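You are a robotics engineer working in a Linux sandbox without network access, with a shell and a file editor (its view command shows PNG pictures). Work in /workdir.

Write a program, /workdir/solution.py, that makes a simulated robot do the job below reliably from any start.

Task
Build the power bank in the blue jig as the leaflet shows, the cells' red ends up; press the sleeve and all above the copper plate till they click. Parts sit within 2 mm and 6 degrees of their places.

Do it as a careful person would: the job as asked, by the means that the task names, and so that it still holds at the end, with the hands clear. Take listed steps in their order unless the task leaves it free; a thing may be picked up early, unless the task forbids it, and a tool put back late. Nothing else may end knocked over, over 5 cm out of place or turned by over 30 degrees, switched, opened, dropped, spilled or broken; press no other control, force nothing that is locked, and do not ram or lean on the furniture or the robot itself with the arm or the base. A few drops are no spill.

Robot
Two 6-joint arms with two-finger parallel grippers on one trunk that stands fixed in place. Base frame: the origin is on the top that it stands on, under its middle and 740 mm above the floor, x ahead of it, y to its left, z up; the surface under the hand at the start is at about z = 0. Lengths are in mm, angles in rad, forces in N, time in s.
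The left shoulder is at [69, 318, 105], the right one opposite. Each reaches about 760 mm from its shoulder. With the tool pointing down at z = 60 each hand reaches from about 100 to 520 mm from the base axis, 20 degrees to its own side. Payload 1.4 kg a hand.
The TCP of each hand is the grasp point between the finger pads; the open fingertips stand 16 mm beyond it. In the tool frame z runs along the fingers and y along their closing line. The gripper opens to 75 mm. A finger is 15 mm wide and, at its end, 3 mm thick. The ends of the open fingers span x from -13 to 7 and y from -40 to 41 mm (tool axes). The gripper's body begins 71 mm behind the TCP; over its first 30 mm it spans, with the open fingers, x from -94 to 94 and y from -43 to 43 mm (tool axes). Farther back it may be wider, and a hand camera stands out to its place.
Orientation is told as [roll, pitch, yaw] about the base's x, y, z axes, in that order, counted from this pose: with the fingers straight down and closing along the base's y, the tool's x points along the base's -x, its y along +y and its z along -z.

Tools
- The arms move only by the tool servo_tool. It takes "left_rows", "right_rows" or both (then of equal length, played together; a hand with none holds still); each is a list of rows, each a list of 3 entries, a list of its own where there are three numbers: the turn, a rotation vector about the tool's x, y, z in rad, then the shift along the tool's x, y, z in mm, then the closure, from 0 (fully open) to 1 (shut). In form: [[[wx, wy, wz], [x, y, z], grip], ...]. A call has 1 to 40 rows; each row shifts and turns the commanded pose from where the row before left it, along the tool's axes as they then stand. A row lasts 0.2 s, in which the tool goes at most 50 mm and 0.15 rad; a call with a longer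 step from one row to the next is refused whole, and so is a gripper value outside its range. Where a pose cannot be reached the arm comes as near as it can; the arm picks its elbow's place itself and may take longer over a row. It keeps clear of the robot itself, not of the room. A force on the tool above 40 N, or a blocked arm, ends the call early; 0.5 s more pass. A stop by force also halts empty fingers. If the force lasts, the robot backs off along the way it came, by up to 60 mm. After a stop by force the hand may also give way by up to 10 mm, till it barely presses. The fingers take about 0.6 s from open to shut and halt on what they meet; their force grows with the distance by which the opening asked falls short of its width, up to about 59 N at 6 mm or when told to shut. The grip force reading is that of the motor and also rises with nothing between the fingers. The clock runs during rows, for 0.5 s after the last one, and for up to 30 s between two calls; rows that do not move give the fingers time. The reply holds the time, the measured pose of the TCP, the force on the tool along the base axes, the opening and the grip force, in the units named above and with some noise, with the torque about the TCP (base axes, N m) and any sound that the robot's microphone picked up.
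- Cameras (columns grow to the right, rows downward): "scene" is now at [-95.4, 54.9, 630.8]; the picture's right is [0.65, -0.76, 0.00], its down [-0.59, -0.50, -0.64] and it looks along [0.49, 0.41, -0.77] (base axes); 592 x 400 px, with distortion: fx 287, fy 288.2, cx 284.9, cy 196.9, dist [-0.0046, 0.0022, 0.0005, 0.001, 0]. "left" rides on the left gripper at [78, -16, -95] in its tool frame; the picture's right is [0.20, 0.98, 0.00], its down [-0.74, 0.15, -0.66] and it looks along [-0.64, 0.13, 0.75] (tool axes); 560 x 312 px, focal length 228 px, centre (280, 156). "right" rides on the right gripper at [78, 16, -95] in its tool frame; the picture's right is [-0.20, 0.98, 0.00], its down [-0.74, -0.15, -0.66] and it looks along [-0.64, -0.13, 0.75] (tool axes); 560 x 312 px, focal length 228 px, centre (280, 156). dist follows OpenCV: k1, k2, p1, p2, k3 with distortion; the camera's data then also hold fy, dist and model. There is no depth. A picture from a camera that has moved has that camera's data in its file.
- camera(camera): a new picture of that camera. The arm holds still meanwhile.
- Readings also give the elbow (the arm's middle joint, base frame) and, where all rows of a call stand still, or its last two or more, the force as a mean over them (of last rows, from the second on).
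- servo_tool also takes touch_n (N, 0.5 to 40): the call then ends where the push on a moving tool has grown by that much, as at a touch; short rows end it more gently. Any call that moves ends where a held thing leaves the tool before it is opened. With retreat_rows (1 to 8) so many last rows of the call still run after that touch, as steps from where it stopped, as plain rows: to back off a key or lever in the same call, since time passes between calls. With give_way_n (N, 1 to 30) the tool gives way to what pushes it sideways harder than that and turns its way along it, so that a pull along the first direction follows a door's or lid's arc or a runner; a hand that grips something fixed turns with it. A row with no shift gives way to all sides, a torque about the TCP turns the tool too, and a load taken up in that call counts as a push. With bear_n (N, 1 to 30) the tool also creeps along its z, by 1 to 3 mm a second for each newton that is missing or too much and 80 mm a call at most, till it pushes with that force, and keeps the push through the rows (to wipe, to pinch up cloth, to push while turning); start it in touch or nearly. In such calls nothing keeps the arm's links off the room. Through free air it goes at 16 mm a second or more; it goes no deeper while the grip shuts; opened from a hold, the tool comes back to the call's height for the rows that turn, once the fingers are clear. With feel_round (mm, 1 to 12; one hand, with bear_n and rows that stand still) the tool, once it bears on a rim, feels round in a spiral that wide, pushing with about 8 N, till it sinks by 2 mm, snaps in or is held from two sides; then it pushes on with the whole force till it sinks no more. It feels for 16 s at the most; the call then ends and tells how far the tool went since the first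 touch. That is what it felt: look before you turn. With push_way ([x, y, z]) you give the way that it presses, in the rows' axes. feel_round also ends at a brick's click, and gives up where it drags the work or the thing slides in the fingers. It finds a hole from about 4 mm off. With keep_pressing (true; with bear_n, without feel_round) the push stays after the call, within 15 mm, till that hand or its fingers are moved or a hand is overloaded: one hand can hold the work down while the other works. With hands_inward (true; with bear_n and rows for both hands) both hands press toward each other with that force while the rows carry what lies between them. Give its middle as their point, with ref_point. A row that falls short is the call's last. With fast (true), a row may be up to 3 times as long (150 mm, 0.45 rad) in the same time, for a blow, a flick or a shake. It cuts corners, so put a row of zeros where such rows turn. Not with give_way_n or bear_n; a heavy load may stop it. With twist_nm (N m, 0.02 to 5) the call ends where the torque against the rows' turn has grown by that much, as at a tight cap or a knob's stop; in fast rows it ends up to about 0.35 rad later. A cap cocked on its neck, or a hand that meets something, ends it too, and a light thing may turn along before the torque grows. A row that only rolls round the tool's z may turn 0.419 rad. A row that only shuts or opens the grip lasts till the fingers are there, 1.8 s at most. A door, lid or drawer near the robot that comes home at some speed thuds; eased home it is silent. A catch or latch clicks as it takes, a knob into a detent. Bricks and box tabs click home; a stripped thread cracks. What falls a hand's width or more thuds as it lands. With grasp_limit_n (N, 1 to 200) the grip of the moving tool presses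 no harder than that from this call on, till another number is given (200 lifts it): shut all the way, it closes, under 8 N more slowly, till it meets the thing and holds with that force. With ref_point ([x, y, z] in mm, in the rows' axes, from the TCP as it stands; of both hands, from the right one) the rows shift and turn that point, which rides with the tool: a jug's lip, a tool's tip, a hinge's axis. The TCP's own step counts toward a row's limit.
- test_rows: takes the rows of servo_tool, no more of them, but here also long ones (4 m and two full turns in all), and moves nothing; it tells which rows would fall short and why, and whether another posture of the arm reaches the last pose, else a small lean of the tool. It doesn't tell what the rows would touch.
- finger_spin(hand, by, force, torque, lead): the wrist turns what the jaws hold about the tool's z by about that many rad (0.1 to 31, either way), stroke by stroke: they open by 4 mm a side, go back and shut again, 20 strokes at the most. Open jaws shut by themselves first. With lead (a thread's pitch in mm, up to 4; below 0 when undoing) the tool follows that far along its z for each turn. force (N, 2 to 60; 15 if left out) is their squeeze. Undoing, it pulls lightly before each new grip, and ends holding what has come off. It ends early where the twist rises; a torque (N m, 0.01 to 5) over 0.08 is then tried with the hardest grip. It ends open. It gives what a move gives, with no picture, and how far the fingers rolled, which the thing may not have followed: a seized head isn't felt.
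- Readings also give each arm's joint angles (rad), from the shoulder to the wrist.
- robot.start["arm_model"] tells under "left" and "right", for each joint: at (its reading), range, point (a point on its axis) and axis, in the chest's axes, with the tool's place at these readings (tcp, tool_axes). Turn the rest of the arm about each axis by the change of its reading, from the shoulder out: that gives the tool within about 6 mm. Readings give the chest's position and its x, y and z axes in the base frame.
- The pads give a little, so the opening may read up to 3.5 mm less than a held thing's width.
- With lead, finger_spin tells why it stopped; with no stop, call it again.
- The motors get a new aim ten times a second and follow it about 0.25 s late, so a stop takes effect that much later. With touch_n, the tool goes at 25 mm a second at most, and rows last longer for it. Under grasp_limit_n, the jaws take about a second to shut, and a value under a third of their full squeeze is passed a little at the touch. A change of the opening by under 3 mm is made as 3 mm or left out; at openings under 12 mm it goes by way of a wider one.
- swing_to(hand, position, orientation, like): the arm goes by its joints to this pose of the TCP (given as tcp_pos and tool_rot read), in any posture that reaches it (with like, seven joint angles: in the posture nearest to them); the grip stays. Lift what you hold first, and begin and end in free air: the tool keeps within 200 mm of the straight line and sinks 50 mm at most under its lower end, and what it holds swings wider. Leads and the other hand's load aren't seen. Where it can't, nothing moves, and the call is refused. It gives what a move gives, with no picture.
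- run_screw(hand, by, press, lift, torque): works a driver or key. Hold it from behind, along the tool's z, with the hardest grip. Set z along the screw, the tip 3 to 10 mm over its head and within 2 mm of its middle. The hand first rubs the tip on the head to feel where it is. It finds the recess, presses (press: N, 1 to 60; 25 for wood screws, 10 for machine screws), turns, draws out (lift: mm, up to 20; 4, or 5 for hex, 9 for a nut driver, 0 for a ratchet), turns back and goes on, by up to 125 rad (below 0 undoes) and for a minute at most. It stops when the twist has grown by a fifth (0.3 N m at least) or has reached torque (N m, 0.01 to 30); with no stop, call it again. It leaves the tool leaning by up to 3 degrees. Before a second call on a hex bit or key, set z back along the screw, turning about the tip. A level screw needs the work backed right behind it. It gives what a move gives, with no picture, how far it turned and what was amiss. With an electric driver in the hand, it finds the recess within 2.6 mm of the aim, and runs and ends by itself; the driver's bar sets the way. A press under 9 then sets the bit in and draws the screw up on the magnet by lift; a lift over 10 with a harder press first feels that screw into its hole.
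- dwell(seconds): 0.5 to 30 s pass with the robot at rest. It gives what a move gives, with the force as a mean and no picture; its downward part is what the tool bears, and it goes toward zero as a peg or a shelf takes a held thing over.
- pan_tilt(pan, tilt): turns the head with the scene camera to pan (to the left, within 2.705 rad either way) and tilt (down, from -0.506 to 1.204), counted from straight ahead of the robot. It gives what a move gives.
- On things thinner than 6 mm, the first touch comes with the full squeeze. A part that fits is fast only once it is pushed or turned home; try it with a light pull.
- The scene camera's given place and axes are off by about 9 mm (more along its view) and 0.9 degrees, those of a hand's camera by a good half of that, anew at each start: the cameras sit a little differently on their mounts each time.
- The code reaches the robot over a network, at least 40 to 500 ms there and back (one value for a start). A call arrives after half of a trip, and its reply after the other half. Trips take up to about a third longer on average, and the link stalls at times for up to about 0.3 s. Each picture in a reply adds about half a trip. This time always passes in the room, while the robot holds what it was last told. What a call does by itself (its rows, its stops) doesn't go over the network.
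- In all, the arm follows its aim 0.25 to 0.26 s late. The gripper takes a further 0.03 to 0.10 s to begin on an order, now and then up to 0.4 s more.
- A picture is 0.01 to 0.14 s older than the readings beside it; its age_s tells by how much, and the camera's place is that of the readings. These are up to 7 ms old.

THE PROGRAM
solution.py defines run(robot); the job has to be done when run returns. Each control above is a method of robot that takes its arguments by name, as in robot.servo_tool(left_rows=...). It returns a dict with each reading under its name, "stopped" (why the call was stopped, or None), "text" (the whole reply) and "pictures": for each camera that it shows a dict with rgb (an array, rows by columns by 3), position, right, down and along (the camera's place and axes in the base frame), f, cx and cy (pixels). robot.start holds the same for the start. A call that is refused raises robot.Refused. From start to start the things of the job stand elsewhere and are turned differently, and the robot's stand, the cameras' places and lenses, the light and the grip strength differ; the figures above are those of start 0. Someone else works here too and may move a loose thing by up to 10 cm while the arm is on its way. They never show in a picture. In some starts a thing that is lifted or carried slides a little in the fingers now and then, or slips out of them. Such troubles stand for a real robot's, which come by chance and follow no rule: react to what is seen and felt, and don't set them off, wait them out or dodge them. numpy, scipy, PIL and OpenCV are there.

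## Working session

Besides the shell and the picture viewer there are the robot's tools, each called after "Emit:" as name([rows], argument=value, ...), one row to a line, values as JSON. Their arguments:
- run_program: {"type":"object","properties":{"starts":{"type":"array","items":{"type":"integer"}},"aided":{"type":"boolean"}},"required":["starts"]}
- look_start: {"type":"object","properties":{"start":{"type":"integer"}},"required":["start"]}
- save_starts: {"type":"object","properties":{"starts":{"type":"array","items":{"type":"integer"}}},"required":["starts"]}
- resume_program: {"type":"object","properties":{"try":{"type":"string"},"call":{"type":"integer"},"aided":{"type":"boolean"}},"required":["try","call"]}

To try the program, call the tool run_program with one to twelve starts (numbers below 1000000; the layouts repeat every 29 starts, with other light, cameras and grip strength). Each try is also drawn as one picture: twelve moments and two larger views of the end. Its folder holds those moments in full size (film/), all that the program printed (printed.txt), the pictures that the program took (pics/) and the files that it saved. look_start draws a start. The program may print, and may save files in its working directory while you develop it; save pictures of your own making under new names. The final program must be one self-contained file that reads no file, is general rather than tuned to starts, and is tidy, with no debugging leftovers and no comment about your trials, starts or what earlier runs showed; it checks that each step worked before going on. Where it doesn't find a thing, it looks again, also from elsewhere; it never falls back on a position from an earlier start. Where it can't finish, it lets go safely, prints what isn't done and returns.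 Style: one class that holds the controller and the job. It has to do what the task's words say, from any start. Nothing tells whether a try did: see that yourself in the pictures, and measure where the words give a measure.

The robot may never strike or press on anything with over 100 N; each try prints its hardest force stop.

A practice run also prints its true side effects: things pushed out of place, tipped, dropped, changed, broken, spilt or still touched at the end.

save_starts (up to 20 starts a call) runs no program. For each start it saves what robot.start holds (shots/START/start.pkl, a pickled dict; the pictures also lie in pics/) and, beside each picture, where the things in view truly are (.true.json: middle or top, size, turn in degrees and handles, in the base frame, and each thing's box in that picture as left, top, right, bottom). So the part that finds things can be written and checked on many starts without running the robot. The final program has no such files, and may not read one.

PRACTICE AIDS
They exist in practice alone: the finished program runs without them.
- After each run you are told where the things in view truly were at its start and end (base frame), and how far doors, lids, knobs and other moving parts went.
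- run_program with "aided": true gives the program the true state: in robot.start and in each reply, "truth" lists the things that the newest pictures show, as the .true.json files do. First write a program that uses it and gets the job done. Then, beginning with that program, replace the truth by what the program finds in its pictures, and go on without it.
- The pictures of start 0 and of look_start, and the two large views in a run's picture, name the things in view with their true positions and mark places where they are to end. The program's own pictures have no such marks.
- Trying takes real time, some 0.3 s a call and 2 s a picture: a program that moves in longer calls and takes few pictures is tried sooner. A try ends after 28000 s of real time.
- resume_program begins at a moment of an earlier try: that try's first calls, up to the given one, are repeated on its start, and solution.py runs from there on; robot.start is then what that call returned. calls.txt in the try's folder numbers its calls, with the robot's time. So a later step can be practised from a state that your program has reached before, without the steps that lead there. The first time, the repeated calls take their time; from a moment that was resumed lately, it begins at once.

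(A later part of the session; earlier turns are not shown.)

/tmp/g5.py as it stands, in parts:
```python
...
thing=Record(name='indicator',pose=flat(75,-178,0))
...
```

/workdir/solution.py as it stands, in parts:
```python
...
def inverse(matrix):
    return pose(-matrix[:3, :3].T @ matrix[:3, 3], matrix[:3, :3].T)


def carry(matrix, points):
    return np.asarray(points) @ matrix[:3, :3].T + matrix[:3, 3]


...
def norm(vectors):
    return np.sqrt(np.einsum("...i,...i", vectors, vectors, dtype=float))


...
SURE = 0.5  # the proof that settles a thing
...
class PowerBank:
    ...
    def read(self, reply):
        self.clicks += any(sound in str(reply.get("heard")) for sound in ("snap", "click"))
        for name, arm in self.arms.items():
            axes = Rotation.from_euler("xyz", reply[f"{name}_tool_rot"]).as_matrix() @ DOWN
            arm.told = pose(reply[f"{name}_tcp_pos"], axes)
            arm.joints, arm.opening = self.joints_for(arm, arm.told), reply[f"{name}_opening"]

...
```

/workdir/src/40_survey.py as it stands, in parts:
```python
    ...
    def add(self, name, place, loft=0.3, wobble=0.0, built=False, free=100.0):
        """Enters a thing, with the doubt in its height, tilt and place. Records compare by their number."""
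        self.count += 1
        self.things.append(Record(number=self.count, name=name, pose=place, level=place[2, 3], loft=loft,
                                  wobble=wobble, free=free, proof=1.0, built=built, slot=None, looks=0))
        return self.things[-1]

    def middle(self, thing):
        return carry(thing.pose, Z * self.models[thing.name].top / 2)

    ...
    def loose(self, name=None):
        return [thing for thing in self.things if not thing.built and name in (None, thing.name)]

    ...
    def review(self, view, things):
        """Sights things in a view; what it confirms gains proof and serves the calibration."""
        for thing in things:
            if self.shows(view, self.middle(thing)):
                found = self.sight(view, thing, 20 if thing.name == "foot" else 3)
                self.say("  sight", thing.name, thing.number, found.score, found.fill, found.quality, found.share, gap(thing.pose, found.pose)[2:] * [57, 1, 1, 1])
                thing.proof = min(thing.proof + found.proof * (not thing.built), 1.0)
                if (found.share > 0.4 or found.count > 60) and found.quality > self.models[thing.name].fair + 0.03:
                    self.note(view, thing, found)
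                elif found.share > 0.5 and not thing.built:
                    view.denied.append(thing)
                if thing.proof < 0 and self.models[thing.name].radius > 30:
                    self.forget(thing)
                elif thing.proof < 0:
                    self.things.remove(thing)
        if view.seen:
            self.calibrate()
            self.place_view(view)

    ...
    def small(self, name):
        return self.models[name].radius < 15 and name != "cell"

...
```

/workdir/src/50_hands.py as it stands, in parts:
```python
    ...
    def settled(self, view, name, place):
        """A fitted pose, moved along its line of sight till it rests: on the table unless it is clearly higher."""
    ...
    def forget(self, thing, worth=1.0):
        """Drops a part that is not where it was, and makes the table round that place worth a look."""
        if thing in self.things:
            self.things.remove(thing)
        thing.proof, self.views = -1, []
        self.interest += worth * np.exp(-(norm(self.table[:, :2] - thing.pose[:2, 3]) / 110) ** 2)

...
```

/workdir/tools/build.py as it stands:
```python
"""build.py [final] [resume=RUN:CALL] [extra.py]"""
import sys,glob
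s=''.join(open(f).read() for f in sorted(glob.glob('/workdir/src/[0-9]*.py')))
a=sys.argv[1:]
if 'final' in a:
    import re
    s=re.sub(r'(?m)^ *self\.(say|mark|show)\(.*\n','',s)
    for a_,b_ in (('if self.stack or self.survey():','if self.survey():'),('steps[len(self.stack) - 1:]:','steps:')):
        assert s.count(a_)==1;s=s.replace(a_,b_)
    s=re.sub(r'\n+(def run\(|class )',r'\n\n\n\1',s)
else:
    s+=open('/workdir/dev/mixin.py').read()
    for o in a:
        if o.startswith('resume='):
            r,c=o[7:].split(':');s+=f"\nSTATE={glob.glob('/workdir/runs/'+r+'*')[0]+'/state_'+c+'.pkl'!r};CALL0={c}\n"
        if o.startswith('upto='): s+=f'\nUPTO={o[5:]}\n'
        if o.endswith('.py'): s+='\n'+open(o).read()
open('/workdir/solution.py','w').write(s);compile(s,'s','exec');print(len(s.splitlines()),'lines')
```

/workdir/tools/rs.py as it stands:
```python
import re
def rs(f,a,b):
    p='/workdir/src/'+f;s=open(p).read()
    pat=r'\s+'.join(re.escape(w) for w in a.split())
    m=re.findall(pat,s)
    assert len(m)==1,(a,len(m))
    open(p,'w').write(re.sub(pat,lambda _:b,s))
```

```bash
cd /workdir && cat > /tmp/e1.py <<'E'
exec(open('tools/rs.py').read())
rs('src/40_survey.py','''    def missing(self):
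        """The names of the parts of which too few are known for sure."""
        names = [thing.name for thing in self.things if thing.proof >= SURE]''','''    def sure(self, thing):
        """Whether a thing is settled. Shadows at the jig pass for small parts, which get there only by a fall."""
        beyond = np.abs(carry(inverse(self.jig.pose), self.middle(thing))[:2]) - self.models["jig"].half
        shady = self.small(thing.name) and beyond.max() < 8 and not thing.built and thing.name not in self.dropped
        return thing.proof >= SURE and not shady

    def missing(self):
        """The names of the parts of which too few are known for sure."""
        names = [thing.name for thing in self.things if self.sure(thing)]''')
rs('src/60_job.py','''        if not any(thing.proof >= SURE for thing in self.loose(name)):''','''        if not any(map(self.sure, self.loose(name))):''')
rs('src/60_job.py','''        things = [thing for thing in self.loose(name) if thing.proof >= SURE] or self.loose(name)''','''        likely = [thing for thing in self.loose(name) if thing.proof >= SURE]
        things = list(filter(self.sure, likely)) or likely or self.loose(name)''')
rs('src/50_hands.py','''        return norm(miss[:2]) < 3
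''','''        return norm(miss[:2]) < (4.2 if level < 2 else 3)
''')
E
python /tmp/e1.py; grep -n "def sure" -A8 src/40_survey.py; grep -n "4.2 if" src/50_hands.py; sed -n 3,15p src/60_job.py; python tools/build.py final && python tools/lint.py; python /tmp/u.py; wc -l solution.py; grep -n "say\|mark(\|show(" solution.py | head
```

```text
    def at_hand(self, name):
        """The loose parts of a kind, the nearest to the jig first; they are searched for if none is known."""
        if not any(thing.proof >= SURE for thing in self.loose(name)):
            self.explore([name])
        if not self.loose(name) and self.suspects:
            while self.suspects:
                self.forget(self.suspects.pop())
            self.explore([name])
        things = [thing for thing in self.loose(name) if thing.proof >= SURE] or self.loose(name)
        return sorted(things, key=lambda thing: norm(self.middle(thing) - self.jig.pose[:3, 3]))

    def shift(self, thing):
2511 lines
undefined set()
long 0 nodoc ['__init__']
['print("Not done: " + ", ".join(undone) if undone else "The power bank is built."']
unused run
unused __init__
2511 solution.py
2495:        """Does the job, step by step, and says what is left if a step cannot be done."""Traceback (most recent call last):
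  File "/tmp/e1.py", line 2, in <module>
    rs('src/40_survey.py','''    def missing(self):
    ~~^^^^^^^^^^^^^^^^^^^^^^^^^^^^^^^^^^^^^^^^^^^^^
            """The names of the parts of which too few are known for sure."""
            ^^^^^^^^^^^^^^^^^^^^^^^^^^^^^^^^^^^^^^^^^^^^^^^^^^^^^^^^^^^^^^^^^
    ...<7 lines>...
            """The names of the parts of which too few are known for sure."""
            ^^^^^^^^^^^^^^^^^^^^^^^^^^^^^^^^^^^^^^^^^^^^^^^^^^^^^^^^^^^^^^^^^
            names = [thing.name for thing in self.things if self.sure(thing)]''')
            ^^^^^^^^^^^^^^^^^^^^^^^^^^^^^^^^^^^^^^^^^^^^^^^^^^^^^^^^^^^^^^^^^^^^^
  File "<string>", line 3, in rs
FileNotFoundError: [Errno 2] No such file or directory: '/workdir/src/src/40_survey.py'
```

```bash
cd /workdir && sed -i "s#rs('src/#rs('#" /tmp/e1.py && python /tmp/e1.py; grep -n "def sure" -A10 src/40_survey.py; grep -n "4.2 if" src/50_hands.py; sed -n 3,15p src/60_job.py; python tools/build.py final && python tools/lint.py; python /tmp/u.py; wc -l solution.py; cat /tmp/t.py
```

```text
19:        def sure(self, thing):
20-        """Whether a thing is settled. Shadows at the jig pass for small parts, which get there only by a fall."""
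21-        beyond = np.abs(carry(inverse(self.jig.pose), self.middle(thing))[:2]) - self.models["jig"].half
22-        shady = self.small(thing.name) and beyond.max() < 8 and not thing.built and thing.name not in self.dropped
23-        return thing.proof >= SURE and not shady
24-
25-    def missing(self):
26-        """The names of the parts of which too few are known for sure."""
27-        names = [thing.name for thing in self.things if self.sure(thing)]
28-        return [name for name in PARTS if names.count(name) < (len(HOLES) if name == "cell" else 1)]
29-
434:                return norm(miss[:2]) < (4.2 if level < 2 else 3)

    def at_hand(self, name):
        """The loose parts of a kind, the nearest to the jig first; they are searched for if none is known."""
                if not any(map(self.sure, self.loose(name))):
            self.explore([name])
        if not self.loose(name) and self.suspects:
            while self.suspects:
                self.forget(self.suspects.pop())
            self.explore([name])
                likely = [thing for thing in self.loose(name) if thing.proof >= SURE]
        things = list(filter(self.sure, likely)) or likely or self.loose(name)
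        return sorted(things, key=lambda thing: norm(self.middle(thing) - self.jig.pose[:3, 3]))

2519 solution.py
import cv2,glob,numpy as np
ims=[]
for r in sorted(glob.glob('runs/041_*')):
    best=None
    for f in sorted([p for p in glob.glob(r+'/pics/*.png') if 'scene' not in p],key=lambda p:int(p.split('/')[-1].split('_')[0])):
        im=cv2.imread(f)[::-1,::-1];a=cv2.GaussianBlur(im.astype(np.float32)+3,(0,0),.7)
        m=np.uint8((a[...,2]>1.55*a[...,1])&(a[...,0]>.72*a[...,1]))[90:,150:410]
        g=cv2.dilate(np.uint8(a[...,1]>1.25*a[...,2]),np.ones((9,9)))[90:,150:410]
        n,l,st,c=cv2.connectedComponentsWithStats(m)
        ok=[k for k in range(1,n) if 45<st[k,4]<900 and g[l==k].mean()>.3]
        if len(ok)>=6: best=(0,im,f)
    im=(255*np.clip(best[1]/235,0,1)**.75).astype(np.uint8)[40:,90:470].copy()
    cv2.putText(im,r[-3:]+' '+best[2].split('/')[-1][:3],(3,16),0,.6,(0,255,255),2);ims.append(im)
ims+=[np.zeros_like(ims[0])]*2
cv2.imwrite('view/a.png',np.vstack([np.hstack(ims[k:k+4]) for k in (0,4,8)]))Traceback (most recent call last):
  File "/workdir/tools/build.py", line 18, in <module>
    open('/workdir/solution.py','w').write(s);compile(s,'s','exec');print(len(s.splitlines()),'lines')
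                                              ~~~~~~~^^^^^^^^^^^^^^
  File "s", line 1151
    """Whether a thing is settled. Shadows at the jig pass for small parts, which get there only by a fall."""
    ^^^^^^^^^^^^^^^^^^^^^^^^^^^^^^^^^^^^^^^^^^^^^^^^^^^^^^^^^^^^^^^^^^^^^^^^^^^^^^^^^^^^^^^^^^^^^^^^^^^^^^^^^^
IndentationError: expected an indented block after function definition on line 1150
Traceback (most recent call last):
  File "/tmp/u.py", line 2, in <module>
    t=ast.parse(open('solution.py').read())
IndentationError: expected an indented block after function definition on line 1150
```

```bash
cd /workdir && python - <<'E'
import re
def sub(f,a,b):
    s=open(f).read(); assert s.count(a)==1,(f,a); open(f,'w').write(s.replace(a,b))
sub('src/40_survey.py','        def sure(self','    def sure(self')
sub('src/50_hands.py','                return norm(miss[:2]) < (4.2','        return norm(miss[:2]) < (4.2')
sub('src/60_job.py','                if not any(map(self.sure','        if not any(map(self.sure')
sub('src/60_job.py','                likely = [','        likely = [')
sub('src/50_hands.py','''        self.forget(thing)
        if miss is not None:
''','''        self.forget(thing)
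        self.dropped.add(name)
        if miss is not None:
''')
E
python tools/build.py final && python tools/lint.py; python /tmp/u.py; diff dev/final_041.py solution.py
```

```text
2520 lines
undefined set()
long 0 nodoc ['__init__']
['print("Not done: " + ", ".join(undone) if undone else "The power bank is built."']
unused run
unused __init__
805c805
<         mirrors = (model.spots[:, 3] == list(COLOURS).index("steel")) & (place[2, 2] < 0.5)
---
>         unclear = ((model.spots[:, 3] == list(COLOURS).index("steel")) | (name == "cell")) & (place[2, 2] < 0.5)
807c807
<                           + [model.spots[~mirrors]] * int(unit(eye - Z * model.top)[2] > 0.3))
---
>                           + [model.spots[~unclear]] * int(unit(eye - Z * model.top)[2] > 0.3))
1149a1150,1155
>     def sure(self, thing):
>         """Whether a thing is settled. Shadows at the jig pass for small parts, which get there only by a fall."""
>         beyond = np.abs(carry(inverse(self.jig.pose), self.middle(thing))[:2]) - self.models["jig"].half
>         shady = self.small(thing.name) and beyond.max() < 8 and not thing.built and thing.name not in self.dropped
>         return thing.proof >= SURE and not shady
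> 
1152c1158
<         names = [thing.name for thing in self.things if thing.proof >= SURE]
---
>         names = [thing.name for thing in self.things if self.sure(thing)]
1204c1210,1212
<                 if thing.proof < 0:
---
>                 if thing.proof < 0 and self.models[thing.name].radius > 30:
>                     self.forget(thing)
>                 elif thing.proof < 0:
1312c1320,1321
<             if name in MARKS and self.upended(found) and self.wrong_end([view], name, found.pose):
---
>             unsure = name in MARKS and self.upended(found) or name == "cell" and self.lying(found)
>             if unsure and self.wrong_end([view], name, found.pose):
1544a1554,1557
>     def first_interest(self):
>         """What each point of the table is worth a look while nothing is known of it."""
>         return np.exp(-norm(self.table - self.jig.pose[:3, 3] - (40, 40, 10)) / 400)
> 
1546c1559,1561
<         """Looks at the least known parts of the table until no part of these names is missing."""
---
>         """Looks at the least known parts of the table until no part of these names is missing.
> 
>         Once all of it has been seen the search begins anew, since things may have been moved meanwhile."""
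1563a1579,1580
>             if max((worth for worth, _, _ in offers), default=0) < 1:
>                 self.views, self.interest = [view], np.maximum(self.interest, self.first_interest())
1609c1626
<         self.interest = np.exp(-norm(self.table - (x + 40, y + 40, 10)) / 400)
---
>         self.interest = self.first_interest()
2001a2019
>             thing.proof = 0
2024c2042
<         if found.share < 0.3:
---
>         if found.share < 0.3 and thing.proof > 0:
2026,2027c2044
<         self.forget(thing)
<         return None
---
>         return self.suspect(thing) if found.share < 0.3 else self.forget(thing)
2089c2106
<         """Takes a part into the hand and lifts it; False if it is not held."""
---
>         """Takes a part into the hand and lifts it; False if it is not held. What will not lift is let go."""
2107c2124,2127
<         self.rise(arm)
---
>         if not self.rise(arm) and self.holds(arm) and self.height_over(arm, plan.origin @ grasp.tool) < 7:
>             self.let_go(arm, plan.pick.opening)
>             self.suspect(thing)
>             self.rise(arm)
2279c2299,2300
<         return norm(miss[:2]) < 3
---
>         return norm(miss[:2]) < (4.2 if level < 2 else 3)
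> 
2369a2391
>         self.dropped.add(name)
2402c2424
<         if not any(thing.proof >= SURE for thing in self.loose(name)):
---
>         if not any(map(self.sure, self.loose(name))):
2408c2430,2431
<         things = [thing for thing in self.loose(name) if thing.proof >= SURE] or self.loose(name)
---
>         likely = [thing for thing in self.loose(name) if thing.proof >= SURE]
>         things = list(filter(self.sure, likely)) or likely or self.loose(name)
```

```bash
cd /workdir && ls runs | awk -F_ '{print $1}' | sort | uniq -c | tail -22 | tr '\n' ';'; echo; for f in runs/0[2-4]*_start*/log.txt; do n=$(grep -c "LOST" $f); if [ $n -gt 0 ]; then echo "$(echo $f | cut -d/ -f2) $(grep LOST $f | sed 's/ *LOST //' | tr '\n' ',') -> $(grep 'MARK' $f | grep built | tail -1 | sed 's/.*built //; s/ cpu.*//')"; fi; done; ls runs/0[2-4]*_start*/log.txt | wc -l
```

```text
      1 021;      1 022;      1 023;      9 024;      1 025;      8 026;      1 027;      9 028;     10 029;     10 030;      1 031;      1 032;      1 033;     10 034;     10 035;     10 036;      1 037;      1 038;      1 039;     10 040;     10 041;     10 042;
028_start31 cell,sleeve, -> port cover
028_start47 cell frame, -> top cap
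028_start75 cell, -> sleeve
034_start147 bottom cap, -> port cover
040_start204 cell,cell, -> port cover
042_start223 cell, -> port cover
042_start225 cell, -> port cover
042_start226 cell, -> port cover
042_start227 bottom cap,cell,cell,sleeve, -> cell
108
```

```bash
cd /workdir && d=runs/042_start227; ls $d | head -30; grep -n -E "LOST|MARK|PLAN sleeve|GONE|NEW sleeve" $d/log.txt | tail -12 | cut -c1-200; cat dev/vis.py | head -60; cat tools/build.py
```

```text
calls.txt
film
film.png
log.pkl
log.txt
pics
printed.txt
show
solution.py
state_105.pkl
state_145.pkl
state_165.pkl
state_174.pkl
state_188.pkl
state_201.pkl
state_215.pkl
state_224.pkl
state_238.pkl
state_244.pkl
state_262.pkl
state_270.pkl
state_282.pkl
state_289.pkl
state_301.pkl
state_307.pkl
state_314.pkl
state_327.pkl
state_333.pkl
state_358.pkl
state_472.pkl
1562:  GONE cell
1605:  GONE cell
1641:  GONE cell
1685:  GONE cell
1722:  GONE cell
1754:  GONE cell
1840:== MARK 777 aimed cell cpu 371 wall 2286 rss 375
1848:== MARK 787 built cell cpu 371 wall 2342 rss 375
1849:PLAN sleeve left 6.19 [320.37 433.97   0.38] [ 0.14  0.   -0.99] 73
1858:  LOST sleeve
1859:== MARK 796 lost cpu 372 wall 2361 rss 376
2048:== MARK 897 end cpu 421 wall 2696 rss 377
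import sys,pickle,numpy as np,cv2,glob,os,time
exec(''.join(open(f).read() for f in sorted(glob.glob('/workdir/src/[0-9]*.py'))))
np.set_printoptions(precision=2,suppress=True,linewidth=170)
I4=np.eye(4)
VERB=[0]
def _say(self,*a):
    if VERB[0]: print(*[round(float(x),2) if isinstance(x,(float,np.floating)) else x for x in a])
PowerBank.say=_say;PowerBank.show=lambda *a:None;PowerBank.mark=lambda s,t:None
def rundir(run): return glob.glob(f'/workdir/runs/{run}*')[0]
class _P(dict):
    def __getitem__(s,k): return cv2.imdecode(s['png'],1) if k=='rgb' and dict.get(s,'rgb') is None else dict.__getitem__(s,k)
def getlog(run):
    L=pickle.load(open(rundir(run)+'/log.pkl','rb'))
    for n,kw,r in L:
        if r.get('pictures'): r['pictures']={k:_P(p) for k,p in r['pictures'].items()}
    return L
def V(run=None,state=None):
    st=getlog(run)[0][2] if run else pickle.load(open('/workdir/shots/11/start.pkl','rb'))
    if len(st.get('pictures') or {})<3: st=pickle.load(open('/workdir/shots/11/start.pkl','rb'))
    v=PowerBank(Record(start=st))
    if state:
        fs=sorted(glob.glob(rundir(run)+'/state_*.pkl'),key=lambda f:int(f.split('_')[-1][:-4]))
        v.__dict__.update(pickle.load(open(fs[-1] if state=='last' else rundir(run)+f'/state_{state}.pkl','rb')))
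    return v
def loadviews(v,run,scene=False,only=None):
    L=getlog(run);last=L[0][2];out=[];k=0
    for n,kw,r in L:
        if 'clock' in r: last=r
        if n=='camera':
            k+=1
            if only and k not in only: continue
            for h,p in r['pictures'].items():
                if h=='scene' and not scene: continue
                w=v.view_of(h,p);w.name=f'{run[:3]}/{k}';w.k=k;w.truth=r.get('truth')
                if h!='scene':
                    arm=v.arms[h];w.joints=v.joints_for(arm,w.told@inverse(arm.mount));w.opening=last[h+'_opening'];v.place_view(w)
                out.append(w)
    return out
def overlay(v,view,fits,sc=3,pad=25,box=None,gam=.75,title='',dots=True,full=False):
    px=np.vstack(([] if full else [f.seen.pixels for f in fits if f.count]) or [np.array([[0,0],[599,399]])])
    lo=np.maximum(px.min(0)-pad,0).astype(int);hi=np.minimum(px.max(0)+pad,view.free.shape[::-1]).astype(int)
    if box: sc=min(box[0]/(hi[0]-lo[0]),box[1]/(hi[1]-lo[1]))
    im=(255*np.clip(view.image[lo[1]:hi[1],lo[0]:hi[0]]/235,0,1)**gam).astype(np.uint8)[...,::-1]
    im=cv2.resize(im,None,fx=sc,fy=sc,interpolation=cv2.INTER_CUBIC)
    for f in fits:
        if not f.count or not dots: continue
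        for p,w in zip(f.seen.pixels,f.pull):
            cv2.circle(im,tuple(np.rint(((p-lo+.5)*sc-.5)*16).astype(int)),14 if sc>1.6 else 6,(0,255,0) if w>.25 else (255,0,255),-1,cv2.LINE_AA,4)
    if view.camera!='scene': im=im[::-1,::-1].copy()
    cv2.putText(im,title,(3,12),0,.42,(0,255,255))
    return im
def tile(ims,cols,out='/workdir/view/a.png'):
    w=max(i.shape[1] for i in ims);h=max(i.shape[0] for i in ims)
    M=np.zeros((h*((len(ims)+cols-1)//cols),w*cols,3),np.uint8)
    for k,i in enumerate(ims): M[k//cols*h:k//cols*h+i.shape[0],k%cols*w:k%cols*w+i.shape[1]]=i
    cv2.imwrite(out,M)
def upgrade(v):
    for h,a in v.arms.items():
        if len(a.errors)==16: a.errors=np.r_[a.errors[:10],0,0,0,a.errors[10:]];a.slot=ERRORS*(h=='right')
    for s in v.sightings:
"""build.py [final] [resume=RUN:CALL] [extra.py]"""
import sys,glob
s=''.join(open(f).read() for f in sorted(glob.glob('/workdir/src/[0-9]*.py')))
a=sys.argv[1:]
if 'final' in a:
    import re
    s=re.sub(r'(?m)^ *self\.(say|mark|show)\(.*\n','',s)
    for a_,b_ in (('if self.stack or self.survey():','if self.survey():'),('steps[len(self.stack) - 1:]:','steps:')):
        assert s.count(a_)==1;s=s.replace(a_,b_)
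    s=re.sub(r'\n+(def run\(|class )',r'\n\n\n\1',s)
else:
    s+=open('/workdir/dev/mixin.py').read()
    for o in a:
        if o.startswith('resume='):
            r,c=o[7:].split(':');s+=f"\nSTATE={glob.glob('/workdir/runs/'+r+'*')[0]+'/state_'+c+'.pkl'!r};CALL0={c}\n"
        if o.startswith('upto='): s+=f'\nUPTO={o[5:]}\n'
        if o.endswith('.py'): s+='\n'+open(o).read()
open('/workdir/solution.py','w').write(s);compile(s,'s','exec');print(len(s.splitlines()),'lines')
```

```bash
cd /workdir && d=runs/042_start227; ls $d/pics | tail -45 | tr '\n' ' '; sed -n 1849,1885p $d/log.txt | cut -c1-170; ls $d/state_* | tail -8; cat src/20_vision.py | sed -n 1,200p
```

```text
900_right.png 902_right.json 902_right.png 904_right.json 904_right.png 906_right.json 906_right.png 908_right.json 908_right.png 912_left.json 912_left.png 915_left.json 915_left.png 918_left.json 918_left.png 921_right.json 921_right.png 923_right.json 923_right.png 925_right.json 925_right.png 927_right.json 927_right.png 930_left.json 930_left.png 933_left.json 933_left.png 936_left.json 936_left.png 938_left.json 938_left.png 941_left.json 941_left.png 944_right.json 944_right.png 946_right.json 946_right.png 949_left.json 949_left.png 951_left.json 951_left.png 954_left.json 954_left.png 956_left.json 956_left.png PLAN sleeve left 6.19 [320.37 433.97   0.38] [ 0.14  0.   -0.99] 73
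   #790 PIC 224 left
  sight sleeve 95 0.39 0.99 0.38 0.89 [-0.32 -0.09  0.7   0.66]
  spot sleeve 0.38 0.89 [ 0.08 -0.09 -0.29 -0.08  0.65  0.63]
   #792 PIC 225 left
  spot sleeve 0.36 0.93 [ 0.06 -0.08 -0.24  0.13  0.29  0.67]
  land [ 0.06  0.63 -0.01]
   #795 l n=1 {'grasp_limit_n': 55} pos [316.9, 442.6, 61.1] F [-2.0, -1.2, 0.4] op 55.4  
   #796 l n=10 {} pos [320.0, 442.6, 145.1] F [0.7, 2.3, 1.9] op 0.0 stopped in row 10 (left hand): the held thing left the tool; the commanded pose is now the measured o
  LOST sleeve
== MARK 796 lost cpu 372 wall 2361 rss 376
   #799 PIC 226 left
explore left 330.84 ['sleeve'] []
  guess sleeve [(0.19, array([275., 384.,  -2.]), 1.0), (0.12, array([275., 374.,  -2.]), 1.0)]
   #801 PIC 227 left
explore left 242.94 ['sleeve'] []
  guess sleeve [(0.23, array([274., 382.,   1.]), 1.0), (0.22, array([277., 381.,   1.]), 1.0)]
   #803 PIC 228 left
explore left 198.78 ['sleeve'] []
  sight jig 1 0.36 0.76 0.24 0.4 [-0.39 -0.92 -0.41  0.11]
  sight copper plate 39 0.0 0.8 0.0 0.0 [0. 0. 0. 0.]
  sight top cap 84 0.73 1.0 0.73 1.0 [ 0.   -0.79 -0.95 -0.39]
  sight torch 90 0.3 0.89 0.25 1.0 [ 0.07 -0.98  0.49 -0.47]
  guess torch []
  guess torch []
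  guess torch []
  guess torch []
   #805 PIC 229 left
explore left 186.6 ['sleeve'] []
  sight foot 2 0.71 1.0 0.7 0.42 [ 0.39 -0.01  1.6  -0.32]
  sight rack 121 0.7 1.0 0.7 0.5 [-0.11  0.03  0.73  0.15]
   #807 PIC 230 left
explore left 169.21 ['sleeve'] []
  sight jig 1 0.68 0.87 0.55 0.7 [-0.18 -1.45  0.47  0.03]
  sight copper plate 39 0.44 0.73 0.27 1.0 [-0.08 -1.45  0.07 -0.59]
  sight top cap 84 0.67 0.99 0.66 0.66 [-0.   -1.21 -0.26 -0.55]
  sight board 105 0.5 0.27 0.07 1.0 [-0.18 -1.7  -0.41 -1.2 ]
runs/042_start227/state_472.pkl
runs/042_start227/state_478.pkl
runs/042_start227/state_537.pkl
runs/042_start227/state_544.pkl
runs/042_start227/state_777.pkl
runs/042_start227/state_787.pkl
runs/042_start227/state_796.pkl
runs/042_start227/state_897.pkl
    # ------------------------------------------------------------------ models

    @staticmethod
    def rim_of(layer):
        """The corners of a layer's outline, counter-clockwise."""
        radius = min(layer.corner, layer.length / 2, layer.width / 2)
        half = np.array([layer.length, layer.width]) / 2 - radius
        steps = int(np.clip(radius * 2, 4, 12)) if radius else 0
        points = []
        for quarter, signs in enumerate(((1, 1), (-1, 1), (-1, -1), (1, -1))):
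            angles = (quarter + np.linspace(0, 1, steps + 1)) * np.pi / 2
            points += list(half * signs + radius * np.c_[np.cos(angles), np.sin(angles)])
        points = np.array(points) + (layer.x, layer.y)
        return points[norm(points - np.roll(points, 1, 0)) > 1e-6]

    def model_of(self, layers):
        """A shape's height map, for sight lines and clearances, and samples of its edges."""
        half = np.max([[abs(k.x) + k.length / 2, abs(k.y) + k.width / 2] for k in layers], 0) + 1
        heights = np.full(np.ceil(half[::-1] * 2 * GRID).astype(int), -1.0, np.float32)
        paints, rims, posts = np.full(heights.shape, 99, np.uint8), [], []
        for index, layer in enumerate(layers):
            points = self.rim_of(layer)
            polygon, colour = [np.int32(((points + half) * GRID - 0.5) * 16)], list(COLOURS).index(layer.colour)
            level = layer.high if layer.kind != "hole" else layer.low or -1
            middle = int((layer.y + half[1]) * GRID), int((layer.x + half[0]) * GRID)
            if layer.kind != "mark" and level > heights[middle] or layer.kind == "hole":
                cv2.fillPoly(heights, polygon, level, shift=4)
            blank = layer.kind == "hole" and layer.length < 60 or level < 0
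            cv2.fillPoly(paints, polygon, 99 if blank else colour, shift=4)
            sides = np.roll(points, -1, 0) - points
            normals = unit(sides[:, ::-1] * (1, -1)) * (-1 if layer.kind == "hole" else 1)
            along = np.r_[0, np.cumsum(norm(sides))]
            count = int(max(12, along[-1] / SPACING))
            marks = (np.arange(count) + 0.5) * along[-1] / count
            side = np.searchsorted(along, marks) - 1
            places = points[side] + unit(sides[side]) * (marks - along[side])[:, None]
            outline = layer.kind != "hole" and (index == 0 or layer.colour != layers[0].colour)
            outline = outline and layer.colour not in ("steel", "wood")
            tags = [layer.low, layer.high, colour, outline, index]
            rims.append(np.c_[places, normals[side], np.tile(tags, (count, 1))])
            if layer.kind == "solid" and layer.high - layer.low > 3:
                posts.append(np.c_[points, normals, np.tile(tags, (len(points), 1)),
                                   np.roll(normals, 1, 0)])
        top, spots = max(k.high for k in layers), []
        for colour in np.setdiff1d(paints, 99):
            cells = np.argwhere(cv2.erode(np.uint8(paints == colour), np.ones((11, 11))))
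            cells = cells[self.chance.permutation(len(cells))[:len(cells) // 400 + 16]]
            spots.append(np.c_[(cells[:, ::-1] + 0.5) / GRID - half,
                               heights[tuple(cells.T)], np.full(len(cells), colour)])
        return Record(half=half, top=top, heights=heights, inner=cv2.erode(heights, np.ones((4, 4))),
                      rims=np.vstack(rims), posts=np.vstack(posts or [np.zeros((0, 11))]),
                      spots=np.vstack(spots), radius=norm(half - 1), fair=0.2 + 0.9 / norm(half - 1),
                      boxes=self.boxes_of(layers), skin=self.skin_of(layers[0], top))

    def skin_of(self, layer, top):
        """Points on the hull of a shape, for its clearance while it is carried."""
        corners = self.rim_of(layer)
        sides = zip(corners, np.roll(corners, -1, 0))
        rim = np.vstack([np.linspace(a, b, int(norm(b - a) / 8) + 1, endpoint=False) for a, b in sides])
        rim = rim[::2] if layer.length < 30 else rim
        return np.vstack([np.c_[rim, np.full(len(rim), z)] for z in np.linspace(layer.low, top, int(top / 25) + 2)])

    @staticmethod
    def height_at(model, heights, points):
        cells = ((points[..., :2] + model.half) * GRID).astype(int)
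        return heights[np.clip(cells[..., 1], 0, heights.shape[0] - 1),
                       np.clip(cells[..., 0], 0, heights.shape[1] - 1)]

    def hides(self, name, place, eye, points):
        """Which of the points the shape hides from the eye."""
        model, back = self.models[name], inverse(place)
        start = carry(back, points)
        ray = unit(carry(back, eye) - start) + 1e-9
        limits = (np.array([np.r_[-model.half, 0], np.r_[model.half, model.top]])[:, None] - start) / ray
        near = np.maximum(limits.min(0).max(1), 1.0)
        far = np.minimum(limits.max(0).min(1), norm(eye - points))
        hidden = far > near
        if hidden.any():
            near, far = near[hidden, None], far[hidden, None]
            steps = near + (far - near) * np.linspace(0, 1, int((far - near).max() / 1.2) + 2)
            path = start[hidden, None] + steps[..., None] * ray[hidden, None]
            below = path[..., 2] < self.height_at(model, model.inner, path) - 0.2
            hidden[hidden] = (below & (path[..., 2] > 0.2)).any(1)
        return hidden

    @staticmethod
    def finger_corners(opening):
        """The corners of both fingers' sections: front inner, front outer, back outer, back inner."""
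        corners = FINGER[:, [[1, 3, 0], [1, 4, 0], [2, 4, 0], [2, 3, 0]]] + Y * opening / 2
        return np.array([corners, corners * (1, -1, 1)])

    def finger_edges(self, opening):
        """Edge rows of the open fingers' outline, in the tool frame."""
        rows = []
        for corners in self.finger_corners(opening):
            line = corners[[2, 1, 0, 0, 0, 1, 2], [1, 1, 1, 0, 3, 3, 3]]
            for first, second, count in zip(line, line[1:], (10, 14, 3, 6, 14, 8)):
                points = first + (np.arange(count)[:, None] + 0.5) / count * (second - first)
                tags = np.r_[unit(second - first), corners[1].mean(0) - (first + second) / 2,
                             list(COLOURS).index("finger"), 1, 0]
                rows.append(np.c_[points, np.tile(tags, (count, 1))])
        return np.vstack(rows)

    def edges_of(self, name, place, view):
        """Rows of point, tangent, way into the shape, colour, outline flag, layer for its edges."""
        rows = self.finger_edges(view.opening) if name == "fingers" else self.own_edges(name, place, view)
        rows[:, :9] = (rows[:, :9].reshape(-1, 3) @ place[:3, :3].T).reshape(-1, 9)
        rows[:, :3] += place[:3, 3]
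        return rows

    def own_edges(self, name, place, view):
        """The edges of a part that a view could show if nothing else were there."""
        model, eye = self.models[name], carry(inverse(place), view.pose[:3, 3])
        scale = view.f / norm(eye - Z * model.top / 2)
        rims = model.rims[::int(max(1, 2.2 / (SPACING * scale)))]
        normal = np.c_[rims[:, 2:4], np.zeros(len(rims))]
        tangent, tags = np.cross(Z, normal), rims[:, 6:9]
        low, high = np.c_[rims[:, :2], rims[:, 4]], np.c_[rims[:, :2], rims[:, 5]]
        facing = (unit(eye - high) * normal).sum(1)
        wall = facing * (rims[:, 5] - rims[:, 4]) * scale
        above, under = eye[2] > rims[:, 5], (eye[2] < 0) & (rims[:, 4] == 0)
        upper = np.c_[high, tangent, np.where(above[:, None], -normal, -Z), tags]
        upper[(wall > 0) & above, 10] = 0
        lower = np.c_[low, tangent, np.where(wall[:, None] > 0, Z, -normal), tags]
        lower[(wall > 0) & under, 10] = 0
        rows = [upper[np.where(above, (wall <= 0) | (wall > 2.2), wall > 0)], lower[(wall > 0) | under]]
        posts = model.posts
        sight = unit(eye[:2] - posts[:, :2])
        after, before = (sight * posts[:, 2:4]).sum(1), (sight * posts[:, 9:11]).sum(1)
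        for post in posts[after * before < 0]:
            count = int(max(2, (post[5] - post[4]) * min(1 / SPACING, scale / 2.5)))
            inward = np.r_[-post[2:4] - post[9:11], 0]
            inward -= unit(np.r_[eye[:2] - post[:2], 0]) * (inward[:2] @ unit(eye[:2] - post[:2]))
            levels = post[4] + (post[5] - post[4]) * (np.arange(count) + 0.5) / count
            rows.append(np.c_[np.tile(post[:2], (count, 1)), levels,
                              np.tile(np.r_[Z, inward, post[6:9]], (count, 1))])
        return np.vstack(rows)

    # ------------------------------------------------------------------ pictures

    def view_of(self, camera, picture):
        """A picture without its distortion, with all that is known of its camera."""
        rgb, f = np.asarray(picture["rgb"]), picture["f"]
        centre = np.array([picture["cx"], picture["cy"]]) - 0.5
        if "dist" in picture:
            lens = np.array([[f, 0, centre[0]], [0, picture["fy"], centre[1]], [0, 0, 1]])
            even = np.array([[f, 0, centre[0]], [0, f, centre[1]], [0, 0, 1]])
            rgb = cv2.undistort(rgb, lens, np.array(picture["dist"], float), None, even)
        image = cv2.GaussianBlur(rgb.astype(np.float32), (0, 0), 0.5)
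        logs = np.log(cv2.GaussianBlur(image, (0, 0), 0.5) + 10)
        tones = np.dstack([logs[..., 0] - logs[..., 1], logs[..., 2] - logs[..., 1], logs.mean(2)])
        sample = tones[::3, ::3].reshape(-1, 3)
        casts = self.casts.setdefault(camera, [])
        wood = np.array([0.16, -0.29, 4.75])
        for _ in range(4):
            near = sample[(norm(sample[:, :2] - wood[:2]) < 0.11) & (sample[:, 2] > 3.9)]
            wood = np.median(near, 0) if len(near) > 300 else wood
        casts.append(wood)
        tones -= np.median(casts, 0) - (0.16, -0.29, 0)
        tones = np.dstack([tones, cv2.GaussianBlur(tones[..., 0] + tones[..., 1], (0, 0), 1.0)])
        left, _, right = np.linalg.svd(np.c_[picture["right"], picture["down"], picture["along"]])
        told = pose(picture["position"], left @ right)
        return Record(camera=camera, image=image, tones=tones, f=f, centre=centre, told=told,
                      pose=told, free=np.ones(rgb.shape[:2], np.uint8), maps={}, seen=[], denied=[])

    def mask_fingers(self, view, margin=3):
        """Marks what the fingers hide in a hand camera's view."""
        view.free[:] = 1
        rail = np.array(list(itertools.product((-30, 12), (-62, 62), (-60, -70))))
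        pieces = [corners[k:k + 2].reshape(-1, 3) for corners in self.finger_corners(view.opening)
                  for k in range(len(FINGER) - 2)]
        for piece in pieces + [rail]:
            cv2.fillConvexPoly(view.free, cv2.convexHull(np.int32(
                np.rint(self.project(view, carry(view.tool, piece))))), 0)
        view.free = cv2.erode(view.free, np.ones((2 * margin + 1,) * 2))

    @staticmethod
    def project(view, points):
        local = (points - view.pose[:3, 3]) @ view.pose[:3, :3]
        return view.centre + view.f * local[..., :2] / np.maximum(local[..., 2:], 5)

    @staticmethod
    def unproject(view, pixel, height):
        ray = view.pose[:3, :3] @ np.r_[(np.asarray(pixel) - view.centre) / view.f, 1]
        return view.pose[:3, 3] + ray * (height - view.pose[2, 3]) / min(ray[2], -0.02)

    @staticmethod
    def lookup(image, pixels, *first):
        cells = np.rint(pixels).astype(int)
        return image[(*first, np.clip(cells[..., 1], 0, image.shape[len(first)] - 1),
                      np.clip(cells[..., 0], 0, image.shape[len(first) + 1] - 1))]

    @staticmethod
    def likeness(tones, colour):
        """How well tones match a colour (a name or an array of indices), from 0 to 1."""
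        ranges = COLOUR_TABLE[list(COLOURS).index(colour) if isinstance(colour, str) else colour]
        like = 1
        for index, soft in enumerate((0.08, 0.08, 0.25, 0.05)):
            tone, low, high = tones[..., index], ranges[..., index, 0], ranges[..., index, 1]
            like = np.minimum(like, 1 - np.maximum(low - tone, tone - high) / soft)
```

```bash
cd /workdir && sed -n 200,409p src/20_vision.py; grep -n "def boxes_of" -A32 src/30_motion.py; grep -n "def obstacles" -A22 src/30_motion.py
```

```text
            like = np.minimum(like, 1 - np.maximum(low - tone, tone - high) / soft)
        return np.maximum(like, 0)

    def colour_map(self, view, colour):
        if colour not in view.maps:
            tones = view.tones
            if colour == "glint":
                light = np.uint8(np.clip(tones[::2, ::2, 2] * 80 + 128, 0, 255))
                round_about = cv2.resize(cv2.medianBlur(light, 21), view.free.shape[::-1]) / 80 - 1.6
                tones = tones - round_about[..., None] * (0, 0, 1, 0)
            view.maps[colour] = np.float32(self.likeness(tones, colour))
        return view.maps[colour]

    @staticmethod
    def edge_maps(view):
        """Edge strength in eight directions, widened by a pixel."""
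        if "edges" not in view.maps:
            across, down = (cv2.Sobel(view.image, -1, *order) / 8 for order in ((1, 0), (0, 1)))
            light, maps = view.image.mean(2) + 30, []
            for angle in np.arange(8) * np.pi / 8:
                normal = norm(across * np.cos(angle) + down * np.sin(angle))
                tangent = norm(down * np.cos(angle) - across * np.sin(angle))
                strength = np.float32(np.maximum(normal - tangent, 0) / light) ** 2
                strength = cv2.dilate(strength / (strength + EDGE ** 2), np.ones((3, 3)))
                maps.append(cv2.GaussianBlur(strength, (0, 0), 0.7))
            view.maps["edges"] = np.uint8(np.array(maps) * 255)
        return view.maps["edges"]

    def before(self, view, parts, place, others, reach):
        """Those of the other shapes that may hide some of a group from a view."""
        def ball(name, where):
            model = self.models[name]
            return carry(where, Z * model.top / 2) - view.pose[:3, 3], np.hypot(model.radius, model.top / 2)

        def hiding(ray, radius, target, size):
            along = np.clip(ray @ target / (target @ target), 0, 1)
            return norm(ray - along * target) < radius + along * (size + reach)

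        targets = [ball(name, place @ offset) for name, offset in parts]
        return [other for other in others if any(hiding(*ball(*other), *target) for target in targets)]

    def seen_edges(self, view, parts, place, others=()):
        """The edge samples of a rigid group that the view shows, with their pixels and normals."""
        placed = [(name, place @ offset) for name, offset in parts]
        rows = np.vstack([self.edges_of(name, where, view) for name, where in placed])
        total = len(rows)
        for name, where in placed + list(others):
            if name in self.models:
                rows = rows[~self.hides(name, where, view.pose[:3, 3], rows[:, :3])]
                total = len(rows) if any(where is own for _, own in placed) else total
        pixels = self.project(view, rows[:, :3])
        along = self.project(view, rows[:, :3] + 0.1 * rows[:, 3:6]) - pixels
        normals = unit(along[:, ::-1] * (1, -1))
        inward = ((self.project(view, rows[:, :3] + 0.1 * rows[:, 6:9]) - pixels) * normals).sum(1)
        normals[inward > 0] *= -1
        shown = ((pixels > 2) & (pixels < np.array(view.free.shape[::-1]) - 3)).all(1)
        shown &= self.lookup(view.free, pixels) > 0
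        return Record(rows=rows[shown], pixels=pixels[shown], normals=normals[shown],
                      share=shown.sum() / max(total, 1))

    def edge_offers(self, view, seen, reach):
        """Offsets along each sample's normal at which the picture has an edge, and their merit."""
        steps = np.arange(-reach - 2, reach + 2.1, 0.5)
        path = np.float32(seen.pixels[:, None] + steps[:, None] * seen.normals[:, None])
        tangent = np.float32(seen.normals[:, None, ::-1] * (1, -1))
        profile = sum(cv2.remap(view.image, path + shift * tangent, None, cv2.INTER_LINEAR,
                                borderMode=cv2.BORDER_REPLICATE) for shift in (-1, 0, 1)) / 3
        slope = norm(profile[:, 2:] - profile[:, :-2])
        before, peak, after = slope[:, 2:-4], slope[:, 3:-3], slope[:, 4:-2]
        offsets = steps[4:-4] + 0.25 * (before - after) / np.minimum(before - 2 * peak + after, -1e-6)
        strength = (peak / (profile[:, 4:-4].mean(2) + 30)) ** 2
        tones = cv2.remap(view.tones, path, None, cv2.INTER_LINEAR, borderMode=cv2.BORDER_REPLICATE)
        like = self.likeness(tones, seen.rows[:, 9].astype(int)[:, None])
        inside = np.maximum(like[:, :-8], like[:, 1:-7])
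        merit = strength / (strength + EDGE ** 2) * (0.1 + 0.9 * inside)
        merit *= np.where(seen.rows[:, 10:11] > 0, 1 - 0.6 * like[:, 8:], 0.7)
        return offsets, merit * ((peak > before) & (peak >= after))

    @staticmethod
    def slopes(view, seen, origin):
        """How far each sample moves along its normal, in pixels, for a twist about the origin."""
        local = (seen.rows[:, :3] - view.pose[:3, 3]) @ view.pose[:3, :3]
        push = np.c_[seen.normals, -(seen.normals * local[:, :2]).sum(1) / local[:, 2]]
        push = (push * view.f / local[:, 2:]) @ view.pose[:3, :3].T
        return np.c_[np.cross(seen.rows[:, :3] - origin, push), push]

    def fit(self, view, parts, start, doubt, others=(), first=None, widths=(2.0, 1.0, 0.6)):
        """Fits a rigid group's edges to the view, from a pose with the covariance `doubt`."""
        place = start if first is None else first
        prior = np.diag(np.r_[np.zeros(6), BLEED ** -2])
        prior[:6, :6] = np.linalg.inv(doubt)
        found = Record(pose=place, doubt=doubt, weight=np.zeros((6, 6)), score=0.0, share=0.0, count=0)
        for width in widths:
            seen = self.seen_edges(view, parts, place, others)
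            if len(seen.rows) < 6:
                return found
            offsets, merit = self.edge_offers(view, seen, np.ceil(2 * width + 1))
            slopes, shift = np.c_[self.slopes(view, seen, place[:3, 3]), seen.rows[:, 10]], np.zeros(7)
            noise = 0.35 ** 2 * max(1.0, len(slopes) / 30)
            for _ in range(4):
                pull = merit * np.exp(-0.5 * ((offsets - (slopes @ shift)[:, None]) / width) ** 2)
                best = np.arange(len(pull)), pull.argmax(1)
                weight = slopes.T * pull[best] @ slopes / noise
                shift = np.linalg.solve(weight + prior, slopes.T @ (pull[best] * offsets[best]) / noise
                                        + prior[:, :6] @ gap(place, start))
            place = nudge(place, shift[:6])
        weight = weight[:6, :6] - np.outer(weight[6, :6], weight[6, :6]) / (weight[6, 6] + prior[6, 6])
        return Record(pose=place, doubt=np.linalg.inv(weight + prior[:6, :6]), weight=weight, share=seen.share,
                      score=pull[best].sum() / np.where(seen.rows[:, 10] > 0, 1, 0.7).sum(),
                      count=len(slopes), seen=seen)

    def search(self, view, parts, start, reach, swing, others=(), axes=np.eye(3)):
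        """The best few poses, with their scores, within `reach` along two axes and `swing` round the third."""
        step = 2.4 * norm(start[:3, 3] - view.pose[:3, 3]) / view.f
        radius = max(self.models[name].radius if name in self.models else 50 for name, _ in parts)
        line = np.arange(-np.ceil(reach / step), np.ceil(reach / step) + 1) * step
        shifts = np.array(list(itertools.product(line, line))) @ axes[:, :2].T
        count = int(np.ceil(swing * radius / (1.5 * step)))
        edges, found = self.edge_maps(view), []
        for angle in np.linspace(-swing, swing, 2 * count + 1):
            place = nudge(start, np.r_[axes[:, 2] * angle, 0, 0, 0])
            seen = self.seen_edges(view, parts, place, others)
            if len(seen.rows) < 6:
                continue
            some = np.unique(np.linspace(0, len(seen.rows) - 1, 130).astype(int))
            rows, normals = seen.rows[some], seen.normals[some]
            pixels = self.project(view, rows[:, :3] + shifts[:, None])
            way = np.rint(np.arctan2(normals[:, 1], normals[:, 0]) * 8 / np.pi).astype(int) % 8
            merit = self.lookup(edges, pixels, way) / 255
            for index in np.unique(rows[:, 9]).astype(int):
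                own, like = rows[:, 9] == index, self.colour_map(view, list(COLOURS)[index])
                inside, outside = (self.lookup(like, pixels[:, own] + k * normals[own]) for k in (-2.0, 2.5))
                merit[:, own] *= (0.1 + 0.9 * inside) * np.where(rows[own, 10] > 0, 1 - 0.6 * outside, 0.7)
            scores = np.where(self.lookup(view.free, pixels) > 0, merit, 0.2).mean(1)
            found += [(scores[k], nudge(place, np.r_[0, 0, 0, shifts[k]])) for k in np.argsort(-scores)[:6]]
        best = []
        for score, place in sorted(found, key=lambda entry: -entry[0]):
            apart = (gap(place, other) * np.r_[[radius] * 3, 1, 1, 1] for _, other in best)
            if all(norm(twist) > 2.5 * step for twist in apart):
                best.append((score, place))
                if len(best) == 3:
                    break
        return best

    def fill(self, view, name, place, others=()):
        """How well the faces of a shape show their colours, from 0 to 1."""
        model, eye = self.models[name], carry(inverse(place), view.pose[:3, 3])
        scale = view.f / norm(eye)
        walls = model.rims[(model.rims[:, 8] == 0)
                           & (model.rims[:, 6] != list(COLOURS).index("steel"))][::1 + int(model.radius / 20)]
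        facing = (unit(eye - np.c_[walls[:, :2], walls[:, 5]])[:, :2] * walls[:, 2:4]).sum(1)
        walls = walls[(facing > 0.3) & (facing * (walls[:, 5] - walls[:, 4]) * scale > 4)]
        unclear = ((model.spots[:, 3] == list(COLOURS).index("steel")) | (name == "cell")) & (place[2, 2] < 0.5)
        spots = np.vstack([np.c_[walls[:, :2], walls[:, 4:6] @ (1 - k, k), walls[:, 6]] for k in (0.4, 0.7)]
                          + [model.spots[~unclear]] * int(unit(eye - Z * model.top)[2] > 0.3))
        points = carry(place, spots[:, :3])
        pixels = self.project(view, points)
        shown = (self.lookup(view.free, pixels) > 0) & ((pixels > 0) & (pixels < view.free.shape[::-1])).all(1)
        for other, where in [(name, place)] + list(others):
            shown[shown] = ~self.hides(other, where, view.pose[:3, 3], points[shown])
        colours = spots[shown, 3].astype(int)
        like = self.likeness(self.lookup(view.tones, pixels[shown]), colours)
        each = [like[colours == colour].mean() for colour in np.unique(colours) if (colours == colour).sum() > 5]
        fill = like.mean() * (0.4 + 0.6 * min(1.0, min(each) / 0.5)) if each else None
        if name == "torch" and abs(place[2, 2]) < 0.5:
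            return self.sheen(view, name, place) * (1 if fill is None else fill)
        return 0.8 if fill is None else fill

    def sheen(self, view, name, place):
        """How clearly a lying steel cylinder shows a bright streak from end to end and no farther, from 0 to 1."""
        model, eye = self.models[name], carry(inverse(place), view.pose[:3, 3])
        angles = np.arctan2(eye[1], eye[0]) + np.linspace(-1.2, 1.2, 9)
        levels = model.top * np.array([-0.25, 0.17, 0.38, 0.62, 0.83, 1.25])
        lines = [[turn(Z * angle) @ (model.half[0] - 1, 0, level) for level in levels] for angle in angles]
        tones = self.lookup(view.tones, self.project(view, carry(place, lines)))
        along, beyond = tones[:, 1:-1], tones[:, [0, -1]]
        streaks = (along[..., 2].min(1) - beyond[..., 2].max(1)) * self.likeness(along, "steel").min(1)
        sheen = np.clip(0.55 + 1.2 * streaks.max() - np.ptp(along[..., 2], axis=1).mean(), 0.2, 1)
        return np.interp(abs(unit(eye - Z * model.top / 2)[2]), (0.75, 0.9), (sheen, 0.8))

    def wrong_end(self, views, name, place):
        """Whether the view that best shows an end of a part has the top's mark on the bottom, or none on the top."""
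        top, radius = self.models[name].top, self.models[name].half[0] - 1
        offers = []
        for view, (way, level) in itertools.product(views, ((1, top), (-1, 0))):
            end = carry(place, Z * level)
            shown = self.shows(view, end) and self.lookup(view.free, self.project(view, end)) > 0
            offers.append((shown * way * unit(view.pose[:3, 3] - end) @ place[:3, 2], level, view))
        facing, level, view = max(offers, key=lambda offer: offer[0])
        place = self.fit(view, [(name, np.eye(4))], place, spread(2, 5, 1.5, 1)).pose
        tint, marked, plain = MARKS[name]
        rings = carry(place, [self.spiral((share * radius,) * 3, level) for share in (*marked, plain)])
        tones = self.lookup(view.tones, self.project(view, rings))[..., :2] @ tint
        contrast = np.percentile(tones[:-1], 80) - np.median(tones[-1])
        self.say("  end", name, facing, level, contrast)
        return facing > 2.7 / radius and (contrast < 0.1 if level else contrast > 0.18)

    def grade(self, view, parts, found, others=()):
        """Gives a fit its quality, from its edges and from the colours of its first part."""
        found.fill = self.fill(view, parts[0][0], found.pose @ parts[0][1], others)
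        found.quality = found.score * found.fill ** 1.5 * min(1.0, found.count / 15)
        return found

    def locate(self, view, parts, start, doubt, reach, swing, others=()):
        """Searches round a pose and fits the most promising places; gives the best fit."""
        others = self.before(view, parts, start, others, reach)
        fits = [self.grade(view, parts, self.fit(view, parts, start, doubt, others, first), others)
                for _, first in self.search(view, parts, start, reach, swing, others) or [(0, start)]]
        return max(fits, key=lambda found: found.quality)

4:    def boxes_of(layers):
5-        """A shape as boxes: pose, half sizes, corner radius. A wide hollow leaves four walls."""
6-        hollow = [k for k in layers if k.kind == "hole" and k.length > 60 and k.low > 0]
7-        solids = [k for k in layers if k.kind == "solid"]
8-        for hole in hollow:
9-            body = solids.pop(0)
10-            end, side = (body.length - hole.length) / 2, (body.width - hole.width) / 2
11-            solids += [block("", end, body.width, 0, body.high, x) for x, _ in mirrored((body.length - end) / 2, 0)]
12-            solids += [block("", body.length, side, 0, body.high, 0, y)
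13-                       for _, y in mirrored(0, (body.width - side) / 2)]
14-        return [(pose((k.x, k.y, (k.low + k.high) / 2)), np.array([k.length, k.width, k.high - k.low]) / 2, k.corner)
15-                for k in solids]
16-
17-    @staticmethod
18-    def rod(start, end, radius):
19-        """A box with round edges that covers a rod."""
20-        along = unit(end - start)
21-        across = unit(np.cross(along, (0.1, 0.9, 0.4)))
22-        place = pose((start + end) / 2, np.c_[across, np.cross(along, across), along])
23-        return place, np.array([radius, radius, norm(end - start) / 2 + radius]), radius
24-
25-    def body_of(self, arm):
26-        """Boxes round an arm while it is parked."""
27-        points, _, tool = self.true_chain(arm, PARK)
28-        return [self.rod(points[k], points[k + 1], 48) for k in (1, 2, 3)] + [
29-            (tool @ pose((-20, 0, -135)), np.array([75, 75, 75]), 20),
30-            (tool @ pose((75, 0, -100)), np.array([25, 35, 25]), 0),
31-            (tool @ pose((-25, 0, -25)), np.array([35, 55, 42]), 0)]
32-
33-    def fixtures(self, arm):
34-        """Boxes for the mast, the arms' posts, the other arm, the wall and the leaflets."""
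35-        boxes = [self.rod(rod[:3], rod[3:6], rod[6] - 3) for rod in GUARD_RODS[:2]]
36-        boxes += [(pose((0, 0, 8)), (55, 55, 14), 55)] + self.walls
47:    def obstacles(self, arm, skip=(), berth=0.0):
48-        """All that an arm has to keep off, but for the table, with a berth round the loose parts."""
49-        boxes = self.fixtures(arm)
50-        for thing in self.things:
51-            more = 0.0 if thing.built else berth
52-            boxes += [(thing.pose @ place, half + more, corner + more)
53-                      for place, half, corner in self.models[thing.name].boxes if thing not in skip]
54-        return self.boxes(boxes)
55-
56-    @staticmethod
57-    def measure(boxes, points, chosen=slice(None)):
58-        """The signed distance of each point (columns) from each box (rows)."""
59-        backs, corners = boxes.backs[chosen], boxes.corners[chosen, None]
60-        beyond = (np.abs(points @ backs[:, :3, :3].transpose(0, 2, 1) + backs[:, None, :3, 3])
61-                  - boxes.halves[chosen, None])
62-        long, wide, high = beyond[..., 0] + corners, beyond[..., 1] + corners, beyond[..., 2]
63-        side = np.hypot(np.maximum(long, 0), np.maximum(wide, 0)) + np.minimum(np.maximum(long, wide), 0) - corners
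64-        return np.hypot(np.maximum(side, 0), np.maximum(high, 0)) + np.minimum(np.maximum(side, high), 0)
65-
66-    def distances(self, boxes, balls):
67-        """How near the balls (rows of centre and radius) come to each box; 99 for those out of range."""
68-        coarse = balls[(balls[:, 3] > 0) | (np.arange(len(balls)) % 12 == 0)]
69-        near = (self.measure(boxes, coarse[:, :3]) - coarse[:, 3]).min(1) < 70
```

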